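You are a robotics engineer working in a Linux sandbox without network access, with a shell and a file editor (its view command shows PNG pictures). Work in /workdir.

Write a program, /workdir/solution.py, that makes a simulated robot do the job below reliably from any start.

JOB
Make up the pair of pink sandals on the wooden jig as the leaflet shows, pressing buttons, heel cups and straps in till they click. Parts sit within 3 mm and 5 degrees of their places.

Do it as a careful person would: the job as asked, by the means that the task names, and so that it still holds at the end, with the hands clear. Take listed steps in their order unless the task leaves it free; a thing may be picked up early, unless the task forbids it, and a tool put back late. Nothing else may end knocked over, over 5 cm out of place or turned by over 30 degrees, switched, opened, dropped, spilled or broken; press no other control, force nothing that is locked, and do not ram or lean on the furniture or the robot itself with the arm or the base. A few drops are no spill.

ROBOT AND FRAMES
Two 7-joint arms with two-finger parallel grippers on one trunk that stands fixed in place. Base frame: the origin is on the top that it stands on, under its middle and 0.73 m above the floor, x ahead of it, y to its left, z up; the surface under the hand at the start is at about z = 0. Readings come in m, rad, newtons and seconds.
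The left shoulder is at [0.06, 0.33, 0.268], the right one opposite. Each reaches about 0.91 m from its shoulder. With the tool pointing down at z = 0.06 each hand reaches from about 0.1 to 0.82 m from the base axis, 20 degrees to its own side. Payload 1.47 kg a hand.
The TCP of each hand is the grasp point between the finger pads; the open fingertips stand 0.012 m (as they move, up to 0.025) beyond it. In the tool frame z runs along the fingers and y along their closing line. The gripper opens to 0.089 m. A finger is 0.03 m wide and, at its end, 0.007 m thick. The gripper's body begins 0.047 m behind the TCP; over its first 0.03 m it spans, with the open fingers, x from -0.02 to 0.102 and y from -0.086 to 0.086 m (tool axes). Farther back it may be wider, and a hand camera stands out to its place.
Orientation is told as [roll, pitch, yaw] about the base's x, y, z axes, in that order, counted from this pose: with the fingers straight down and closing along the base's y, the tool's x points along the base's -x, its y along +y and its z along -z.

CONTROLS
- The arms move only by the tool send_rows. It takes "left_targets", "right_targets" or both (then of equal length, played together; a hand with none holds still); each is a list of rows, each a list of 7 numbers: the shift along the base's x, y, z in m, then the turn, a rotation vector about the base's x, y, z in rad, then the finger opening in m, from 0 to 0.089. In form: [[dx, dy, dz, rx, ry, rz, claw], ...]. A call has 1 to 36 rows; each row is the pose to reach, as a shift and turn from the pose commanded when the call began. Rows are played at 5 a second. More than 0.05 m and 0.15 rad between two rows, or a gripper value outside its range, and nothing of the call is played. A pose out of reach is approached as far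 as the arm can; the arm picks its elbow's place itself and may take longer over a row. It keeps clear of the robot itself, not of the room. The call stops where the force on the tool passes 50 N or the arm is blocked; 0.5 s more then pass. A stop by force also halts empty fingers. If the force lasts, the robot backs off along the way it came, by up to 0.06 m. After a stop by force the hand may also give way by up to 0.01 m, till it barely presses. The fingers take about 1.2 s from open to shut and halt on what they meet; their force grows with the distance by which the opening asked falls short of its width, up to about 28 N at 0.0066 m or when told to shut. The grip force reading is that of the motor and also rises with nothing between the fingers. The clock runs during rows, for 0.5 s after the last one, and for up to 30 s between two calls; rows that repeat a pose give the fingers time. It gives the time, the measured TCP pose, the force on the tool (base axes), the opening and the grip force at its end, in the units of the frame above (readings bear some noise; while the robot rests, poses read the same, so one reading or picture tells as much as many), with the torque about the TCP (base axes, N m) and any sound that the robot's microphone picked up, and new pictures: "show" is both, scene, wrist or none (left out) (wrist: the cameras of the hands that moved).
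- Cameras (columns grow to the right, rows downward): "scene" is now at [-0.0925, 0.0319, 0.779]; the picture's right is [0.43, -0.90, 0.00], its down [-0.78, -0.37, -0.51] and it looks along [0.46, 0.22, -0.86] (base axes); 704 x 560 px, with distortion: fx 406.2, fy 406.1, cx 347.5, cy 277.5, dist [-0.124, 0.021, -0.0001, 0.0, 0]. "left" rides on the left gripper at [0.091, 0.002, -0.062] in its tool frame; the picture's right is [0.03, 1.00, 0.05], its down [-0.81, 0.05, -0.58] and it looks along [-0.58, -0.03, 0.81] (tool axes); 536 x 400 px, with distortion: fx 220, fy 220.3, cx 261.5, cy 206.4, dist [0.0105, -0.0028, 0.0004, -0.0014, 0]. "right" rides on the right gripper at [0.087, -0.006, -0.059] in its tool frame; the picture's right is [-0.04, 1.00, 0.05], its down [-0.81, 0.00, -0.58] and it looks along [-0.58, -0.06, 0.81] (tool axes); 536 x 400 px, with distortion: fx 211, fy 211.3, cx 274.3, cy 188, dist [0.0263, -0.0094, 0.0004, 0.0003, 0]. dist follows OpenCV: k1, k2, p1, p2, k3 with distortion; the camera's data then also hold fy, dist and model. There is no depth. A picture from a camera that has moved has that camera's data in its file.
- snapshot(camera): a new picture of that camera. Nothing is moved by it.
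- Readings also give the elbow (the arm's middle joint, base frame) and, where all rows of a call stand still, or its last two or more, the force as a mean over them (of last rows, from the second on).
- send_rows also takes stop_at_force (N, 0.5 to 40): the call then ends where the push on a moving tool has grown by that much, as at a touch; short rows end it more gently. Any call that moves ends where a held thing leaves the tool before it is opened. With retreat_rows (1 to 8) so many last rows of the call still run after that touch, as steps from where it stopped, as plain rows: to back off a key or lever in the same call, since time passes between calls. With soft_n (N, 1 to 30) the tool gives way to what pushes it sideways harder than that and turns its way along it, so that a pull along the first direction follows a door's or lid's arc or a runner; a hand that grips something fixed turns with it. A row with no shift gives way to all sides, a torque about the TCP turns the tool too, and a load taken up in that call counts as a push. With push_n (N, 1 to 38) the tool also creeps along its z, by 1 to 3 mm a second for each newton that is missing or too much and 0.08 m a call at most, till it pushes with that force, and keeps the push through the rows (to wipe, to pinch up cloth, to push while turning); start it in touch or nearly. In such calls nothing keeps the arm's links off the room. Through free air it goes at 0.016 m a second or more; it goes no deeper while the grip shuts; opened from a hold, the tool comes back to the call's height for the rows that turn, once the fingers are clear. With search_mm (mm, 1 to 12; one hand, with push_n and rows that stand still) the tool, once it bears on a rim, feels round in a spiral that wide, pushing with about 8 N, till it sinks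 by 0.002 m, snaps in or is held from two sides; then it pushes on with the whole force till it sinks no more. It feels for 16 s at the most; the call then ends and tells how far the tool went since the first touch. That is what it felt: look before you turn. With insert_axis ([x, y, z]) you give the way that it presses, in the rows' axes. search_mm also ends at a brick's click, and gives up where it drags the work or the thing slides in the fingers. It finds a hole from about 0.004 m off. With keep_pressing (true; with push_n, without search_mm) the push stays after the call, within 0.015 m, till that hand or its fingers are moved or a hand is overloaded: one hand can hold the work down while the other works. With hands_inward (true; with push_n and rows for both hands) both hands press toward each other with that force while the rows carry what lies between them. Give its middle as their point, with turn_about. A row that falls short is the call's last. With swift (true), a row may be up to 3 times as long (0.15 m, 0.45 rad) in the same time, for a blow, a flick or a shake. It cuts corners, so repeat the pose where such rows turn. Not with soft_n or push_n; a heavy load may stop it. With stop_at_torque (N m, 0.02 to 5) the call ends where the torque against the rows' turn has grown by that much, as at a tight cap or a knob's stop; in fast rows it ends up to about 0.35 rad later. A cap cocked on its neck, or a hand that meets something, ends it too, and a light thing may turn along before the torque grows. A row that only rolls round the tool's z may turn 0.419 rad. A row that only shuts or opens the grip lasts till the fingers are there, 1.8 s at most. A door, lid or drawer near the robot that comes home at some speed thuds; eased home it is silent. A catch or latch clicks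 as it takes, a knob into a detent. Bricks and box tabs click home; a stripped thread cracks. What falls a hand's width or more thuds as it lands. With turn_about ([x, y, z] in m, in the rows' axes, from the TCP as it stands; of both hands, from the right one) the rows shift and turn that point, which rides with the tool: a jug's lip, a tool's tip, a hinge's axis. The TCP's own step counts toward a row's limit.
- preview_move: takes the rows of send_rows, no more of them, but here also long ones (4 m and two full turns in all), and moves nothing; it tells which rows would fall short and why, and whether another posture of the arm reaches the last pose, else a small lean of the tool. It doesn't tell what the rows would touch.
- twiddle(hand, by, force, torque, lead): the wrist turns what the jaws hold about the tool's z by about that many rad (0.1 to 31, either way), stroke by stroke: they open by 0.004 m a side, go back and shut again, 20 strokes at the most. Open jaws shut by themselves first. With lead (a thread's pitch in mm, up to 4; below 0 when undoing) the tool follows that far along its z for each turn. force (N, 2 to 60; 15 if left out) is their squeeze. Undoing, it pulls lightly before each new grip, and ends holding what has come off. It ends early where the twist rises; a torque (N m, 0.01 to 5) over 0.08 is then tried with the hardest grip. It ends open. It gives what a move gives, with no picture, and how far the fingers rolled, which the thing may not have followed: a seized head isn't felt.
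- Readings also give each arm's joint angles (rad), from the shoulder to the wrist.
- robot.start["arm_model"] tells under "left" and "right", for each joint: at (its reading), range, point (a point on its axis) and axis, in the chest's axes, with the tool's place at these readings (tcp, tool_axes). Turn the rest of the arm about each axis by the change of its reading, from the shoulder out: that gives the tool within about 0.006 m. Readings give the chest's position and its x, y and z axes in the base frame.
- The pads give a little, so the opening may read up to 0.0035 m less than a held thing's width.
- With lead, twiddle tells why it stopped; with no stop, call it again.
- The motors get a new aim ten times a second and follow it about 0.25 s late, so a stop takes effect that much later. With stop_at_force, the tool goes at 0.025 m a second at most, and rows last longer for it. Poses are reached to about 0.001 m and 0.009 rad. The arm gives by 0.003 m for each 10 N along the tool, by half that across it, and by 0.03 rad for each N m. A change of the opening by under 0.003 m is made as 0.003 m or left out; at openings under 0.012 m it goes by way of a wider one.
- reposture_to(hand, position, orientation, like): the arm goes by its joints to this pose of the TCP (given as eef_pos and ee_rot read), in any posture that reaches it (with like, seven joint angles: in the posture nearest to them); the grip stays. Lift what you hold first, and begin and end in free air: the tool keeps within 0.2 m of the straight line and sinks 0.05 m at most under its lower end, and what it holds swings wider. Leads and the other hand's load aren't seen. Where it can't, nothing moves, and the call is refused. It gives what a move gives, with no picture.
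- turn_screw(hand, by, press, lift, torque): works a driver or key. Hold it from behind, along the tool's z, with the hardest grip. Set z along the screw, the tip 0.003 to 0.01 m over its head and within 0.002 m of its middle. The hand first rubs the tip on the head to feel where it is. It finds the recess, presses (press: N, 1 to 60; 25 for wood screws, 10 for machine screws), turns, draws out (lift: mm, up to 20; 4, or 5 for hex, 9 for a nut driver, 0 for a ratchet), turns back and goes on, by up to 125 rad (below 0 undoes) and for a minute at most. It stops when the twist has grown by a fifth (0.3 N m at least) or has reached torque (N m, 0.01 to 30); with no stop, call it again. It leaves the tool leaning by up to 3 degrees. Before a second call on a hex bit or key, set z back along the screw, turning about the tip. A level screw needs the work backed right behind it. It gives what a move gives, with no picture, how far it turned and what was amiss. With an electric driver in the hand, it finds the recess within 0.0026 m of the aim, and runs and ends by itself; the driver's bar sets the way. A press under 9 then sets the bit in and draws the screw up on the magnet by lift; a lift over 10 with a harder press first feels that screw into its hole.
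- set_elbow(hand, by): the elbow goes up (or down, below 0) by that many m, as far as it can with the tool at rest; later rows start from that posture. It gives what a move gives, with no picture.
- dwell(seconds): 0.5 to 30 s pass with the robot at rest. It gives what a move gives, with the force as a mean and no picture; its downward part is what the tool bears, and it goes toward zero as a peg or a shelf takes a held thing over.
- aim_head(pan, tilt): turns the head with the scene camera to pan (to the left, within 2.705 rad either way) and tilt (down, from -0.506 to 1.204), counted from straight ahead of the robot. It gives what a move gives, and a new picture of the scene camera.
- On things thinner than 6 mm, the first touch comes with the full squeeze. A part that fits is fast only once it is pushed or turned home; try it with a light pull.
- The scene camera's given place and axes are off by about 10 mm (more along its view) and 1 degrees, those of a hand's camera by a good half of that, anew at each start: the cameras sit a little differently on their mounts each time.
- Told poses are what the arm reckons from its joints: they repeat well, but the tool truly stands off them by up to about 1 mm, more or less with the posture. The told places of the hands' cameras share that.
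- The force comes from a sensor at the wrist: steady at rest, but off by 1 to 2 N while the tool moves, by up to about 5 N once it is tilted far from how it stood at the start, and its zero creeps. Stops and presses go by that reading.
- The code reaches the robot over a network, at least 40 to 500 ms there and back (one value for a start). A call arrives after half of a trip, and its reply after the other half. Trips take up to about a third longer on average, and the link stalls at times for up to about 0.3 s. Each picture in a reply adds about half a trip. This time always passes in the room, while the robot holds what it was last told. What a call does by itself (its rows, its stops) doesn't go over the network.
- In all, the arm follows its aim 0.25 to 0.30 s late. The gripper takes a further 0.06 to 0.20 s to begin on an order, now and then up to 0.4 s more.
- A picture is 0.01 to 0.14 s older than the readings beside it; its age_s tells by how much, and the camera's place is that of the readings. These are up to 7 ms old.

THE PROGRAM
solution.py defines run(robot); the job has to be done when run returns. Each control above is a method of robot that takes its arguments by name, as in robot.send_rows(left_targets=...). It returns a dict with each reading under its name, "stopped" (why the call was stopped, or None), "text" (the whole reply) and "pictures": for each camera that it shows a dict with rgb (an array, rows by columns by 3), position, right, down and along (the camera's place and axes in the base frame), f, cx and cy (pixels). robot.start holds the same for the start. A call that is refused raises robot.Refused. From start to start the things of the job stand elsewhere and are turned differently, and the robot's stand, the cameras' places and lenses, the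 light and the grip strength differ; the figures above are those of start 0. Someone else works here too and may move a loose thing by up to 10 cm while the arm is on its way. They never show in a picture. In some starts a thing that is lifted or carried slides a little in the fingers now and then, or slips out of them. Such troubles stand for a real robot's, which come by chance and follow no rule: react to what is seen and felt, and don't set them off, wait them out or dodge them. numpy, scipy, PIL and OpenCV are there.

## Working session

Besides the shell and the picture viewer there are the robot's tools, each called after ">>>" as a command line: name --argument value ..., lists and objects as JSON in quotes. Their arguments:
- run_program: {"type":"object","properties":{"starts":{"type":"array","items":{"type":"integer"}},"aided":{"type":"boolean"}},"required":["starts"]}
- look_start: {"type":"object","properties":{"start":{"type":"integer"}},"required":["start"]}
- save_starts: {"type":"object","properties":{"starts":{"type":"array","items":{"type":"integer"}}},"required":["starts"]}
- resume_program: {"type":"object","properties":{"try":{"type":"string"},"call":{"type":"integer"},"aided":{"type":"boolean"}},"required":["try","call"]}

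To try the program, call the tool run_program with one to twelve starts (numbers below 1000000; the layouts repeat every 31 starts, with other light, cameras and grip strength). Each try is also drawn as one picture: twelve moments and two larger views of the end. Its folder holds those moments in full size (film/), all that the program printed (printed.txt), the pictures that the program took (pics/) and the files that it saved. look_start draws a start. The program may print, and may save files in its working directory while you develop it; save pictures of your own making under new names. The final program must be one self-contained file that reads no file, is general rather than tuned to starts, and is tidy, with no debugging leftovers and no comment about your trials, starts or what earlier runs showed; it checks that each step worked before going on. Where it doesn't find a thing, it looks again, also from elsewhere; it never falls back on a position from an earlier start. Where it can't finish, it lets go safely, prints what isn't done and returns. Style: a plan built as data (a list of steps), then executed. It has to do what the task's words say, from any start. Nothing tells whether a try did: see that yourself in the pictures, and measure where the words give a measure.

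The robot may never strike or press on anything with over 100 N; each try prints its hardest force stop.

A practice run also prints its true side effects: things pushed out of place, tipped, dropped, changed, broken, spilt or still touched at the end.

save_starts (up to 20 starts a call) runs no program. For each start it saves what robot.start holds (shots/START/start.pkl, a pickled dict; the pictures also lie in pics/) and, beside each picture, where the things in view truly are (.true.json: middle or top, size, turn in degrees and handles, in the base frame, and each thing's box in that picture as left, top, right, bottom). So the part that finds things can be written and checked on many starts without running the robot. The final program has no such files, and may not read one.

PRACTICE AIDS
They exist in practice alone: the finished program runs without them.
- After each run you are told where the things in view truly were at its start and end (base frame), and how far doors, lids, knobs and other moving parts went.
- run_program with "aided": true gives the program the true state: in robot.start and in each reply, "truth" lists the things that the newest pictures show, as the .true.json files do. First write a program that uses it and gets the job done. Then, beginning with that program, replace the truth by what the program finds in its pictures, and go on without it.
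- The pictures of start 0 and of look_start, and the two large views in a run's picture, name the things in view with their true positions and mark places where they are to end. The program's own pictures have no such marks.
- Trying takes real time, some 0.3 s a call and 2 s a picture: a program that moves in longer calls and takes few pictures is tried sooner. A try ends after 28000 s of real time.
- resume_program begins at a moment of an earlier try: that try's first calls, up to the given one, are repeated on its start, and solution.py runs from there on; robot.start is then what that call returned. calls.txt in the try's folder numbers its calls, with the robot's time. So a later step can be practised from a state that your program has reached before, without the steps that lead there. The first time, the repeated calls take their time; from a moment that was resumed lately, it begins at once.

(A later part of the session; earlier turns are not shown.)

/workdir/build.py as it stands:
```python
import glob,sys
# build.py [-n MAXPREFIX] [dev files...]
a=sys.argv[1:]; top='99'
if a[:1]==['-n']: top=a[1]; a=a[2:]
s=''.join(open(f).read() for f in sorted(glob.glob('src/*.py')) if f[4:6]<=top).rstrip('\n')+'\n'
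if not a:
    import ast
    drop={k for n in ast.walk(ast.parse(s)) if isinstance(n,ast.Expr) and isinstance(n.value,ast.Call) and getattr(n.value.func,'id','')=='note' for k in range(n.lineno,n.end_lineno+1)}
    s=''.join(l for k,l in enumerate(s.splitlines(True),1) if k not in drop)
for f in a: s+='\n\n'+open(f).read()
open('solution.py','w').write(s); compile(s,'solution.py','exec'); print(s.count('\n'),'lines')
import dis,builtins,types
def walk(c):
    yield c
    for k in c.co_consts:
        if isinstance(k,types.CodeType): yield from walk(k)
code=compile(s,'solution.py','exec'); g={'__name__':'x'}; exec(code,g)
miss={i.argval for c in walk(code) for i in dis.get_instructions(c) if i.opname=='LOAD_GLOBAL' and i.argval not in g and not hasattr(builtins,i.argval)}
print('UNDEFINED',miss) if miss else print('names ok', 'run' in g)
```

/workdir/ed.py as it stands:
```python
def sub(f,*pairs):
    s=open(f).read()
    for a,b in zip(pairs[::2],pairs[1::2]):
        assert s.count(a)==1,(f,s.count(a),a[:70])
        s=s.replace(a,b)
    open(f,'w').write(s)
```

```bash
cd /workdir && for s in 222 224 226; do echo == $s; grep -E "#####|steady|moved|PRINT|pop|passed| N" runs/086_start$s/log.txt | cut -c1-115; done
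```

```text
== 222
[1 t0] route 0.325 None 0.005
[3 t2] route 0.32 None 0.005
[7 t6] route 0.32 None 0.0
[11 t10] route 0.32 None 0.02
[15 t14] route 0.32 None 0.009
[20 t19] route 0.321 None 0.003
[24 t22] route 0.32 None 0.003
[26 t24] route 0.32 None 0.01
[31 t34] route 0.32 None 0.0
[35 t38] route 0.32 None 0.0
[39 t42] route 0.32 None 0.0
[43 t44] route 0.32 None 0.001
[48 t49] route 0.32 None 0.004
[52 t52] route 0.321 None 0.006
[56 t56] route 0.32 None 0.005
[60 t80] route 0.132 None 0.001
[64 t84] route 0.132 None 0.001
[68 t88] route 0.13 None 0.0
[73 t98] route 0.129 None 0.009
[78 t108] route 0.12 None 0.0
[82 t114] route 0.121 None 0.0
[86 t117] route 0.122 None 0.0
[90 t120] route 0.122 None 0.0
[96 t125] route 0.34 None 0.001
[101 t130] route 0.34 None 0.0
[105 t134] route 0.32 None 0.001
[107 t141] route 0.319 None 0.0
[111 t144] route 0.15 None 0.0
[116 t176] route 0.159 None 0.0
[144 t208] route 0.33 None 0.001
[147 t215] route 0.319 None 0.012
[173 t244] ##### displace (1, 5, 7, 10)
[174 t244] route 0.125 None 0.0
[183 t260] route 0.32 None 0.0
[185 t265] route 0.321 None 0.006
[203 t286] PRINT Setback: the outsole isn't to be seen on its seat
[215 t300] route 0.136 None 0.005
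[219 t304] route 0.136 None 0.0
[223 t308] route 0.136 None 0.001
[227 t311] route 0.14 None 0.0
[231 t314] route 0.139 None 0.001
[235 t319] route 0.136 None 0.001
[239 t327] route 0.32 None 0.007
[241 t334] route 0.32 None 0.008
[269 t364] route 0.33 None 0.0
[272 t369] route 0.32 None 0.003
[300 t402] route 0.331 None 0.001
[302 t407] route 0.32 None 0.006
[310 t418] PRINT Setback: the fingers didn't close on the midsole
[314 t422] route 0.117 None 0.012
[318 t425] route 0.117 None 0.017
[322 t428] route 0.132 None 0.004
[326 t433] route 0.132 None 0.006
[330 t436] route 0.132 None 0.002
[333 t440] ! steady 1 0.724 [-0.38  1.39  0.48 11.57 -0.34 -1.28]
[335 t441] route 0.132 None 0.0
[365 t476] route 0.107 None 0.004
[397 t511] ##### displace (-1, -4, 9, -8)
[398 t511] route 0.117 None 0.0
[407 t527] route 0.32 None 0.004
[409 t534] route 0.32 None 0.003
[431 t562] route 0.343 None 0.002
[433 t568] route 0.32 None 0.0
[486 t618] PRINT Setback: the footbed wasn't where it was expected
[487 t618] route 0.117 None 0.005
[491 t621] route 0.117 None 0.005
[495 t624] route 0.117 None 0.004
[499 t628] route 0.132 None 0.001
[503 t632] route 0.132 None 0.001
[507 t636] route 0.133 None 0.0
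[510 t639] ! steady 2 0.321 [  -1.08   -1.32   -2.76 -171.83  -24.65  -35.59]
[510 t639] ! moved 0.637 [  -0.58   10.33    7.3   182.75  -12.62 -146.05]
[511 t639] route 0.32 None 0.0
[514 t652] route 0.319 None 0.009
[522 t671] route 0.137 None 0.001
[526 t673] route 0.136 None 0.0
[530 t677] route 0.136 None 0.0
[534 t680] route 0.151 None 0.0
[538 t690] route 0.152 None 0.0
[542 t693] route 0.151 None 0.0
[545 t696] ! steady 2 0.749 [  2.64   7.22   6.75 154.8  -15.33   8.77]
[545 t696] ! moved 0.754 [  2.66   7.26   6.78 156.5  -16.11   9.09]
[547 t705] route 0.152 None 0.0
[551 t713] route 0.141 None 0.001
[555 t716] route 0.136 None 0.0
[559 t719] route 0.136 None 0.001
[563 t722] route 0.158 None 0.005
[567 t725] route 0.158 None 0.002
[571 t728] route 0.158 None 0.0
[574 t732] ! steady 2 0.212 [  -2.66   -0.06   -4.28 -174.44   52.38  -36.08]
[574 t732] ! moved 0.635 [  4.63  10.54   7.44 179.87 -22.63   8.72]
[575 t732] route 0.32 None 0.0
[578 t745] route 0.319 None 0.014
[586 t769] PRINT Setback: a sandal doesn't stay between the pins
[587 t769] route 0.122 None 0.0
[590 t778] PRINT Setback: the footbed wasn't where it was expected
[591 t778] route 0.117 None 0.02
[595 t781] route 0.117 None 0.01
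[599 t784] route 0.117 None 0.004
[603 t788] route 0.132 None 0.001
[607 t790] route 0.132 None 0.001
[611 t794] route 0.132 None 0.003
[614 t797] ! steady 2 0.45 [ 0.32  0.71  1.36 40.04 -4.01  1.45]
[616 t798] route 0.132 None 0.006
[646 t830] ##### displace (1, 10, -6, 15)
[647 t830] route 0.117 None 0.0
[656 t846] route 0.32 None 0.0
[659 t857] route 0.32 None 0.002
[680 t886] route 0.354 None 0.021
[683 t894] route 0.32 None 0.021
[697 t910] PRINT Setback: the footbed isn't to be seen on its seat
[708 t922] route 0.117 None 0.0
[712 t925] route 0.117 None 0.0
[716 t928] route 0.117 None 0.0
[720 t932] route 0.117 None 0.0
[724 t934] route 0.117 None 0.0
[728 t938] route 0.117 None 0.0
[732 t941] route 0.132 None 0.0
[736 t945] route 0.132 None 0.0
[740 t948] route 0.132 None 0.0
[743 t952] ! steady 2 0.346 [ -0.74  -1.67  -1.22 -99.96  22.7    6.36]
[743 t952] ! moved 0.636 [  8.71  -9.12  11.87 -72.06  21.82 272.33]
[745 t958] route 0.132 None 0.0
[753 t974] route 0.123 None 0.0
[757 t976] route 0.117 None 0.0
[761 t980] route 0.117 None 0.0
[765 t983] route 0.132 None 0.0
[769 t986] route 0.132 None 0.0
[773 t989] route 0.132 None 0.0
[776 t992] ! steady 2 0.58 [ -0.9   -1.     1.61 -40.5   17.57   2.04]
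[777 t992] route 0.32 None 0.0
[779 t997] route 0.32 None 0.0
[804 t1027] route 0.122 None 0.001
[810 t1033] route 0.106 None 0.002
[835 t1059] route 0.121 None 0.002
[840 t1065] ##### displace (-1, 0, 5, 3)
[841 t1065] route 0.132 None 0.002
[850 t1083] route 0.32 None 0.001
[853 t1093] route 0.32 None 0.004
[874 t1120] route 0.081 None 0.002
[889 t1138] PRINT Setback: the footbed isn't to be seen on its seat
[900 t1152] route 0.117 None 0.001
[904 t1154] route 0.117 None 0.002
[908 t1158] route 0.117 None 0.002
[912 t1161] route 0.117 None 0.007
[916 t1164] route 0.117 None 0.009
[920 t1167] route 0.117 None 0.003
[924 t1172] route 0.132 None 0.021
[928 t1177] route 0.132 None 0.02
[933 t1182] route 0.132 None 0.009
[936 t1185] ! steady 2 0.313 [  -1.8    -1.53   -0.95 -154.22   41.89  -12.6 ]
[936 t1185] ! moved 0.422 [-0.62  1.92 10.06 44.01  3.59 66.31]
[936 t1185] PRINT Setback: a sandal can't be made out on the jig
[938 t1194] route 0.132 None 0.013
[1000 t1241] PRINT Setback: the footbed didn't go onto its seat
[1011 t1250] route 0.117 None 0.018
[1015 t1253] route 0.117 None 0.014
[1019 t1256] route 0.117 None 0.009
[1023 t1259] route 0.132 None 0.004
[1027 t1264] route 0.132 None 0.004
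[1031 t1268] route 0.132 None 0.008
[1034 t1271] ! steady 2 0.396 [  -1.21   -1.7     0.03 -112.53   30.57   -2.94]
[1034 t1271] ! moved 0.467 [ -0.77   2.28   2.48 -43.72  14.77  62.4 ]
[1034 t1271] PRINT Setback: a sandal can't be made out on the jig
[1035 t1271] route 0.32 None 0.012
[1037 t1284] route 0.32 None 0.002
[1108 t1347] PRINT Setback: the footbed didn't go onto its seat
[1118 t1357] PRINT Setback: the footbed wasn't where it was expected
[1119 t1357] route 0.136 None 0.0
[1123 t1360] route 0.136 None 0.0
[1127 t1363] route 0.136 None 0.0
[1131 t1366] route 0.152 None 0.0
[1135 t1370] route 0.152 None 0.0
[1139 t1374] route 0.152 None 0.0
[1142 t1377] ! steady 2 0.746 [ -0.36   4.84   3.31 201.93 -32.66  53.99]
[1142 t1377] ! moved 0.715 [  0.01   5.3    4.41 200.75 -45.16  60.95]
[1144 t1386] route 0.152 None 0.0
[1152 t1402] route 0.136 None 0.0
[1156 t1405] route 0.136 None 0.0
[1160 t1408] route 0.136 None 0.0
[1164 t1411] route 0.151 None 0.0
[1168 t1415] route 0.151 None 0.0
[1172 t1418] route 0.151 None 0.0
[1175 t1421] ! steady 2 0.645 [  0.53   0.36   1.11   4.25  -3.71 -11.08]
[1176 t1421] route 0.32 None 0.001
[1178 t1423] route 0.32 None 0.0
[1179 t1427] PRINT Not done: place the footbed of the right sandal; place the button of the right sandal; press the
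== 224
[1 t0] route 0.348 None 0.0
[3 t4] route 0.32 None 0.0
[7 t8] route 0.32 None 0.0
[11 t14] route 0.32 None 0.001
[16 t22] route 0.32 None 0.008
[21 t29] route 0.32 None 0.002
[25 t33] route 0.32 None 0.002
[27 t36] route 0.32 None 0.014
[31 t42] route 0.32 None 0.001
[35 t46] route 0.321 None 0.0
[39 t51] route 0.321 None 0.01
[43 t56] route 0.32 None 0.009
[47 t62] route 0.32 None 0.007
[51 t67] route 0.32 None 0.01
[55 t72] route 0.32 None 0.008
[59 t106] route 0.153 None 0.012
[62 t115] route 0.153 None 0.011
[67 t122] route 0.153 None 0.007
[71 t126] route 0.144 None 0.007
[75 t131] route 0.144 None 0.006
[79 t136] route 0.145 None 0.0
[85 t152] route 0.145 None 0.003
[89 t156] route 0.157 None 0.0
[93 t163] route 0.157 None 0.0
[97 t168] route 0.157 None 0.001
[101 t172] route 0.149 None 0.0
[106 t210] route 0.141 None 0.0
[138 t258] route 0.101 None 0.002
[165 t300] ##### displace (1, 5, 7, 10)
[166 t300] route 0.132 None 0.003
[175 t323] route 0.125 None 0.004
[193 t354] PRINT Setback: the outsole isn't to be seen on its seat
[204 t372] route 0.145 None 0.006
[208 t377] route 0.146 None 0.013
[212 t382] route 0.139 None 0.002
[216 t387] route 0.139 None 0.001
[220 t394] route 0.139 None 0.003
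[224 t399] route 0.139 None 0.0
[229 t408] route 0.139 None 0.0
[256 t445] route 0.117 None 0.002
[284 t490] route 0.108 None 0.0
[315 t538] route 0.109 None 0.003
[344 t582] ##### displace (-1, -4, 9, -8)
[345 t582] route 0.12 None 0.003
[354 t603] route 0.13 None 0.005
[385 t650] PRINT Setback: the footbed has slid too deep between the fingers
[396 t668] route 0.139 None 0.001
[400 t673] route 0.139 None 0.0
[404 t678] route 0.139 None 0.0
[408 t683] route 0.155 None 0.0
[412 t688] route 0.155 None 0.0
[416 t693] route 0.155 None 0.001
[419 t698] ! steady 2 0.232 [  -3.36   -0.83    1.86 -149.85   -3.14  -51.98]
[419 t698] ! moved 0.708 [  -4.39    7.56    6.54   77.05   62.24 -187.66]
[421 t706] route 0.145 None 0.003
[429 t726] route 0.155 None 0.002
[433 t729] route 0.155 None 0.002
[437 t734] route 0.155 None 0.0
[440 t739] ! steady 2 0.545 [ 0.36 -0.24  0.93  2.41 -0.52  1.04]
[442 t742] route 0.155 None 0.0
[472 t795] ##### displace (1, 10, -6, 15)
[474 t798] route 0.12 None 0.004
[484 t821] route 0.131 None 0.001
[498 t843] PRINT Setback: the footbed isn't to be seen on its seat
[509 t859] route 0.139 None 0.004
[513 t864] route 0.156 None 0.004
[517 t869] route 0.161 None 0.01
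[522 t877] route 0.146 None 0.001
[526 t882] route 0.145 None 0.0
[530 t887] route 0.14 None 0.0
[534 t892] route 0.155 None 0.0
[538 t898] route 0.155 None 0.0
[542 t902] route 0.155 None 0.002
[545 t907] ! steady 2 0.442 [ -0.37   1.73   3.3  -33.43 -23.38   7.23]
[545 t907] ! moved 0.695 [  9.6   -7.11  10.73 -21.33   0.91 266.57]
[547 t916] route 0.145 None 0.006
[555 t937] route 0.139 None 0.003
[559 t941] route 0.139 None 0.003
[563 t946] route 0.139 None 0.0
[567 t951] route 0.155 None 0.0
[571 t956] route 0.155 None 0.0
[575 t961] route 0.155 None 0.0
[578 t966] ! steady 2 0.577 [  0.3   -0.45  -0.21  -8.38 -14.07  -3.92]
[580 t969] route 0.155 None 0.001
[607 t1008] route 0.124 None 0.007
[613 t1017] route 0.124 None 0.006
[635 t1056] route 0.084 None 0.0
[663 t1096] route 0.124 None 0.0
[671 t1108] ##### displace (-1, 0, 5, 3)
[672 t1108] route 0.135 None 0.0
[681 t1129] route 0.32 None 0.0
[684 t1139] route 0.32 None 0.0
[706 t1180] route 0.32 None 0.008
[709 t1187] route 0.319 None 0.003
[723 t1207] PRINT Setback: the footbed isn't to be seen on its seat
[734 t1223] route 0.139 None 0.0
[738 t1228] route 0.139 None 0.0
[742 t1233] route 0.139 None 0.0
[746 t1238] route 0.139 None 0.0
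[750 t1244] route 0.14 None 0.0
[754 t1249] route 0.14 None 0.0
[758 t1254] route 0.155 None 0.0
[762 t1260] route 0.156 None 0.0
[766 t1266] route 0.155 None 0.0
[769 t1270] ! steady 2 0.763 [  1.05   5.45   4.43 197.43 -11.4   55.32]
[769 t1270] ! moved 0.769 [  1.18   5.54   4.57 199.66 -17.41  57.81]
[771 t1280] route 0.156 None 0.002
[781 t1309] route 0.139 None 0.013
[786 t1321] route 0.14 None 0.002
[790 t1326] route 0.139 None 0.0
[794 t1331] route 0.155 None 0.0
[798 t1337] route 0.155 None 0.0
[802 t1342] route 0.155 None 0.0
[805 t1347] ! steady 2 0.603 [ 0.76 -0.5   0.93 11.1  -5.43 -5.42]
[807 t1350] route 0.155 None 0.0
[834 t1386] route 0.124 None 0.0
[840 t1394] route 0.108 None 0.0
[862 t1431] route 0.084 None 0.0
[887 t1468] route 0.125 None 0.0
[896 t1479] route 0.113 None 0.0
[929 t1533] route 0.34 None 0.064
[932 t1543] route 0.34 None 0.0
[940 t1556] ##### displace (-1, -10, 0, 0)
[941 t1556] route 0.133 None 0.0
[950 t1577] route 0.127 None 0.001
[1014 t1670] PRINT Setback: the heel cup didn't go onto its seat
[1026 t1692] route 0.139 None 0.001
[1030 t1696] route 0.14 None 0.001
[1034 t1701] route 0.145 None 0.0
[1038 t1707] route 0.171 None 0.001
[1042 t1714] route 0.155 None 0.002
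[1046 t1720] route 0.155 None 0.003
[1049 t1724] ! steady 5 0.636 [-5.98  0.35  6.34 28.48 64.11 -7.76]
[1049 t1724] ! moved 0.691 [-6.06  0.25  6.52 27.85 66.88 -6.41]
[1051 t1738] route 0.156 None 0.011
[1059 t1757] route 0.155 None 0.006
[1063 t1761] route 0.155 None 0.002
[1067 t1766] route 0.155 None 0.002
[1070 t1771] ! steady 5 0.712 [-0.51  0.45  1.49  1.25  4.31 -1.75]
[1072 t1774] route 0.154 None 0.002
[1082 t1788] route 0.109 None 0.002
[1091 t1802] route 0.139 None 0.0
[1116 t1841] route 0.131 None 0.007
[1122 t1850] route 0.13 None 0.005
[1150 t1895] route 0.121 None 0.013
[1159 t1908] route 0.154 None 0.016
[1189 t1951] route 0.121 None 0.019
[1198 t1964] route 0.17 None 0.02
[1220 t2004] route 0.083 None 0.005
[1223 t2017] route 0.083 None 0.024
[1226 t2022] route 0.083 None 0.008
[1248 t2056] route 0.102 None 0.008
[1274 t2094] route 0.129 None 0.0
[1280 t2103] ##### displace (1, 8, 10, -10)
[1281 t2103] route 0.154 None 0.0
[1290 t2123] route 0.184 None 0.005
[1314 t2172] route 0.103 None 0.026
[1342 t2213] route 0.129 None 0.001
[1348 t2221] route 0.166 None 0.001
[1352 t2226] route 0.154 None 0.0
[1356 t2231] route 0.154 None 0.002
[1359 t2236] ! steady 8 0.204 [  0.79  -2.02   1.05 -78.91  15.64 -25.14]
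[1359 t2236] ! moved 0.606 [   6.44   10.04   11.32  299.93  -63.73 -152.78]
[1361 t2253] route 0.166 None 0.003
[1364 t2262] route 0.156 None 0.002
[1372 t2282] route 0.155 None 0.019
[1376 t2286] route 0.155 None 0.016
[1380 t2291] route 0.155 None 0.003
[1383 t2296] ! steady 8 0.634 [-0.46  0.59  1.81 12.93  2.95  3.99]
[1384 t2296] route 0.156 None 0.001
[1388 t2300] route 0.156 None 0.006
[1392 t2305] route 0.156 None 0.005
[1395 t2310] ! steady 8 0.575 [-1.05 -0.76  1.63 -1.94  4.47 -7.78]
[1396 t2310] route 0.32 None 0.008
[1398 t2315] route 0.32 None 0.001
[1399 t2316] PRINT Both sandals are made up.
== 226
[1 t0] route 0.33 None 0.0
[3 t4] route 0.32 None 0.0
[7 t7] route 0.32 None 0.0
[11 t12] route 0.32 None 0.003
[16 t17] route 0.32 None 0.01
[21 t22] route 0.32 None 0.004
[25 t25] route 0.32 None 0.005
[27 t27] route 0.32 None 0.015
[31 t32] route 0.32 None 0.001
[35 t35] route 0.32 None 0.0
[39 t38] route 0.32 None 0.011
[43 t41] route 0.32 None 0.01
[47 t44] route 0.32 None 0.007
[51 t48] route 0.32 None 0.009
[55 t52] route 0.32 None 0.007
[59 t77] route 0.157 None 0.015
[62 t85] route 0.157 None 0.011
[66 t89] route 0.157 None 0.022
[71 t93] route 0.151 None 0.007
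[75 t96] route 0.154 None 0.004
[79 t100] route 0.154 None 0.001
[83 t103] route 0.167 None 0.0
[87 t108] route 0.168 None 0.0
[91 t111] route 0.168 None 0.0
[96 t121] route 0.151 None 0.0
[100 t124] route 0.167 None 0.0
[104 t127] route 0.167 None 0.0
[109 t159] route 0.167 None 0.0
[138 t192] route 0.097 None 0.0
[148 t205] PRINT Setback: stopped in row 3 (left hand): the held thing left the tool; the commanded pose is now the
[152 t209] route 0.148 None 0.0
[156 t212] route 0.148 None 0.0
[160 t215] route 0.154 None 0.0
[165 t220] route 0.154 None 0.004
[191 t248] ##### displace (1, 5, 7, 10)
[192 t248] route 0.125 None 0.0
[203 t267] route 0.123 None 0.0
[231 t299] route 0.104 None 0.0
[261 t332] route 0.104 None 0.0
[290 t367] ##### displace (-1, -4, 9, -8)
[291 t367] route 0.117 None 0.0
[300 t383] route 0.128 None 0.001
[325 t410] PRINT Setback: the footbed has slid too deep between the fingers
[336 t422] route 0.148 None 0.0
[340 t425] route 0.148 None 0.0
[344 t429] route 0.149 None 0.0
[348 t432] route 0.165 None 0.002
[352 t438] route 0.165 None 0.001
[356 t441] route 0.165 None 0.0
[359 t445] ! steady 2 0.274 [ -2.77  -0.68   1.97 -64.46 -27.66 -11.05]
[359 t445] ! moved 0.708 [  -1.22   10.6     7.81  167.61    5.34 -149.23]
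[361 t453] route 0.165 None 0.0
[369 t468] route 0.164 None 0.001
[373 t471] route 0.164 None 0.0
[377 t474] route 0.164 None 0.0
[380 t478] ! steady 2 0.635 [ 0.4  -1.08  1.21 -2.62  0.29 -0.01]
[382 t479] route 0.164 None 0.0
[408 t510] ##### displace (1, 10, -6, 15)
[409 t510] route 0.117 None 0.0
[421 t536] route 0.133 None 0.001
[442 t558] route 0.08 None 0.006
[470 t589] route 0.122 None 0.012
[476 t595] route 0.123 None 0.008
[505 t640] route 0.08 None 0.006
[533 t672] route 0.122 None 0.0
[541 t680] ##### displace (-1, 0, 5, 3)
[542 t680] route 0.118 None 0.0
[551 t697] route 0.32 None 0.014
[554 t706] route 0.32 None 0.0
[576 t737] route 0.32 None 0.006
[579 t744] route 0.319 None 0.007
[596 t764] PRINT Setback: the footbed isn't to be seen on its seat
[607 t777] route 0.148 None 0.004
[611 t780] route 0.148 None 0.009
[615 t784] route 0.148 None 0.009
[620 t789] route 0.148 None 0.004
[624 t791] route 0.148 None 0.002
[628 t795] route 0.148 None 0.011
[632 t798] route 0.171 None 0.024
[634 t802] route 0.171 None 0.005
[638 t804] route 0.171 None 0.014
[642 t808] route 0.166 None 0.002
[645 t812] ! steady 2 0.471 [  -3.16   -1.17   -3.64 -185.6   149.48   32.56]
[645 t812] ! moved 0.534 [  0.81   5.95   8.91 192.61  34.34  44.67]
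[647 t821] route 0.166 None 0.002
[655 t836] route 0.148 None 0.011
[659 t839] route 0.148 None 0.001
[663 t842] route 0.148 None 0.004
[668 t851] route 0.164 None 0.004
[672 t852] route 0.165 None 0.005
[676 t856] route 0.164 None 0.002
[679 t859] ! steady 2 0.78 [ 1.06  0.84  0.88 12.35 -5.64 -0.75]
[681 t862] route 0.164 None 0.001
[709 t889] route 0.123 None 0.002
[718 t898] route 0.122 None 0.008
[740 t926] route 0.08 None 0.006
[765 t952] route 0.122 None 0.005
[774 t961] route 0.198 None 0.002
[777 t975] PRINT Setback: the heel cup wasn't where it was expected
[778 t975] route 0.148 None 0.008
[782 t978] route 0.247 None 0.007
[786 t981] route 0.246 None 0.005
[790 t984] route 0.165 None 0.006
[794 t988] route 0.165 None 0.001
[797 t991] ! steady 5 0.767 [-1.14  0.19  2.03  5.99  0.11 12.97]
[799 t1000] route 0.289 None 0.0
[802 t1005] route 0.204 None 0.007
[823 t1028] route 0.118 None 0.012
[849 t1056] route 0.114 None 0.003
[857 t1065] ##### displace (-1, -10, 0, 0)
[858 t1065] route 0.133 None 0.003
[867 t1082] route 0.124 None 0.013
[897 t1121] PRINT Setback: the heel cup has slid too deep between the fingers
[910 t1142] route 0.148 None 0.001
[914 t1146] route 0.148 None 0.009
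[918 t1149] route 0.148 None 0.004
[922 t1152] route 0.165 None 0.022
[926 t1156] route 0.166 None 0.016
[930 t1159] route 0.165 None 0.021
[933 t1163] ! steady 5 0.261 [ -2.21   0.19  -1.94 -47.63  43.2    8.46]
[933 t1163] ! moved 0.781 [-11.31   0.68   7.53  26.24  64.5   -9.79]
[935 t1175] route 0.165 None 0.014
[938 t1181] route 0.147 None 0.009
[947 t1202] route 0.164 None 0.003
[951 t1205] route 0.165 None 0.007
[955 t1208] route 0.164 None 0.005
[958 t1212] ! steady 5 0.738 [-0.07 -0.65  1.84  1.83  0.72 -0.94]
[960 t1214] route 0.164 None 0.001
[972 t1226] route 0.107 None 0.01
[981 t1236] route 0.32 None 0.001
[983 t1247] route 0.32 None 0.0
[1005 t1275] route 0.32 None 0.003
[1007 t1280] route 0.319 None 0.008
[1033 t1312] route 0.116 None 0.002
[1042 t1320] route 0.145 None 0.011
[1064 t1354] route 0.08 None 0.008
[1067 t1366] route 0.08 None 0.07
[1070 t1370] route 0.08 None 0.007
[1093 t1398] route 0.118 None 0.009
[1121 t1426] route 0.12 None 0.002
[1130 t1434] route 0.154 None 0.003
[1153 t1474] route 0.091 None 0.014
[1156 t1486] route 0.08 None 0.024
[1178 t1510] route 0.118 None 0.009
[1203 t1536] route 0.12 None 0.008
[1209 t1542] route 0.155 None 0.01
[1235 t1589] route 0.114 None 0.005
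[1263 t1619] route 0.113 None 0.0
[1268 t1625] ##### displace (1, 8, 10, -10)
[1269 t1625] route 0.154 None 0.0
[1278 t1642] route 0.151 None 0.008
[1308 t1676] route 0.112 None 0.007
[1312 t1681]   > heard: snap | stopped in row 4 (left hand): the force on the tool passed its limit at 54 N (the re
[1314 t1682] route 0.175 None 0.007
[1318 t1686] route 0.165 None 0.006
[1323 t1691] route 0.165 None 0.005
[1326 t1694] ! steady 8 0.221 [  0.74  -2.85   0.39 -98.94  41.1   -9.28]
[1326 t1694] ! moved 0.648 [   8.26    9.97   12.15  306.32  -86.46 -159.8 ]
[1329 t1711] route 0.164 None 0.002
[1337 t1733] route 0.164 None 0.011
[1341 t1737] route 0.164 None 0.012
[1345 t1740] route 0.164 None 0.001
[1348 t1743] ! steady 8 0.664 [0.38 0.4  1.75 7.68 3.95 0.5 ]
[1349 t1743] route 0.166 None 0.0
[1353 t1746] route 0.166 None 0.003
[1357 t1750] route 0.166 None 0.013
[1360 t1753] ! steady 8 0.691 [-0.49  0.24  1.95 12.1   2.95 -7.36]
[1362 t1755] route 0.32 None 0.002
[1364 t1758] route 0.32 None 0.001
[1365 t1759] PRINT Both sandals are made up.
```

```bash
cd /workdir; awk -F'[[ ]' '$2>=958 && $2<=982' runs/086_start226/log.txt | grep -v route | cut -c1-120; sed -n 1,8p src/00_head.py; cat src/90_run.py | sed -n 14,60p
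```

```text
[958 t1212] ! steady 5 0.738 [-0.07 -0.65  1.84  1.83  0.72 -0.94]
[958 t1212] ! located 1.968 vs truth [-0.43 -0.37  2.23] 0
[958 t1212] ===== press the button of the right sandal
[967 t1222] dab 0
[968 t1224] press [-1.24  0.12 -1.09] [ 2.  -0.1 28.5]
[969 t1225] press [-0.94 -0.18 -1.29] [-1.1  1.5 41.3]
[970 t1226] press [-1.14  0.02 -1.19] [ 2.2  1.  39.9]
[971 t1226] ===== press the button of the right sandal
[976 t1232] dab 0
[977 t1233] press [-0.97 -0.25 -0.73] [-1.1  1.5 32.7]
[978 t1234] press [-0.77 -0.35 -0.83] [-2.4  1.1 38.1]
[979 t1235] press [-0.77 -0.45 -0.93] [-2.4  1.9 45.3]
[980 t1236] ===== place the heel cup of the right sandal
[980 t1236] transfer heel cup right False 2.472 [0.47 0.18 0.02] [0.35 0.19 0.  ] 0.044 0.328 0.026
"""Makes up the pair of pink sandals on the wooden jig.

The hand cameras are calibrated from a survey of the bench. Every part is then found by fitting its
shape to the pictures, measured again in the fingers, set on its seat, checked there and, if it
snaps, pressed till it clicks. A part that can't go straight to its seat, because it lies on its
side or beyond the reach of a hand, is first put down on a free spot and taken anew.
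"""
import functools
        for kind, layers, places in LEAFLET for sandal in SIDES for place in places
        for action in (["place"] if kind in SOLES else ["place", "press"])]
PLAN += [Step("inspect", step.seat) for step in PLAN if step.seat.kind == "outsole"]
ATTEMPTS = 15  # for each step
SURVEY_EVERY = 6  # attempts at one step


def describe(step):
    sandal = {LEFT: "left", RIGHT: "right"}[step.seat.sandal]
    return f"{step.action} the {step.seat.kind} of the {sandal} sandal"


def open_steps(bench):
    """The steps of the plan that are still to do."""
    parts = {part.seat: part for part in bench.parts} if bench else {}
    return [step for step in PLAN
            if step.seat not in parts or (step.action != "place" and not parts[step.seat].home)]


def run(robot):
    maker, attempts = Maker(robot), Counter()

    def attempt(action, *arguments):
        try:
            action(*arguments)
        except (Setback, robot.Refused, ValueError, IndexError, cv2.error) as setback:
            print(f"Setback: {setback}")
            return False
        return True

    while (steps := open_steps(maker.bench)) and attempts[steps[0]] < ATTEMPTS:
        attempts[steps[0]] += 1
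        note("=====", describe(steps[0]))
        if maker.bench is None or attempts[steps[0]] % SURVEY_EVERY == 0:
            attempt(maker.survey)
            continue
        action, seat = steps[0]
        if not attempt(getattr(maker, action), seat):
            for remedy in (maker.put_back, maker.let_go, maker.seek_strays):
                attempt(remedy)
            attempt(maker.straighten, seat.sandal)
        maker.heed_pops(seat.sandal)
    for arm in maker.arms:
        attempt(maker.park, arm)
    print("Not done: " + "; ".join(map(describe, steps)) if steps else "Both sandals are made up.")
```

```bash
cd /workdir && python - <<'E'
from ed import sub
sub('src/00_head.py','''first put down on a free spot and taken anew.
''','''first put down on a free spot and taken anew. After every
setback, and at the end, the sandal is checked as a whole and, if need be, set back between the pins.
''')
E
python build.py && awk 'length>120' solution.py; grep -n "note(\|truth\|pickle\|open(" solution.py; cp solution.py final_087.py; rm -rf src_087; cp -r src src_087
```

```text
2189 lines
names ok True
```

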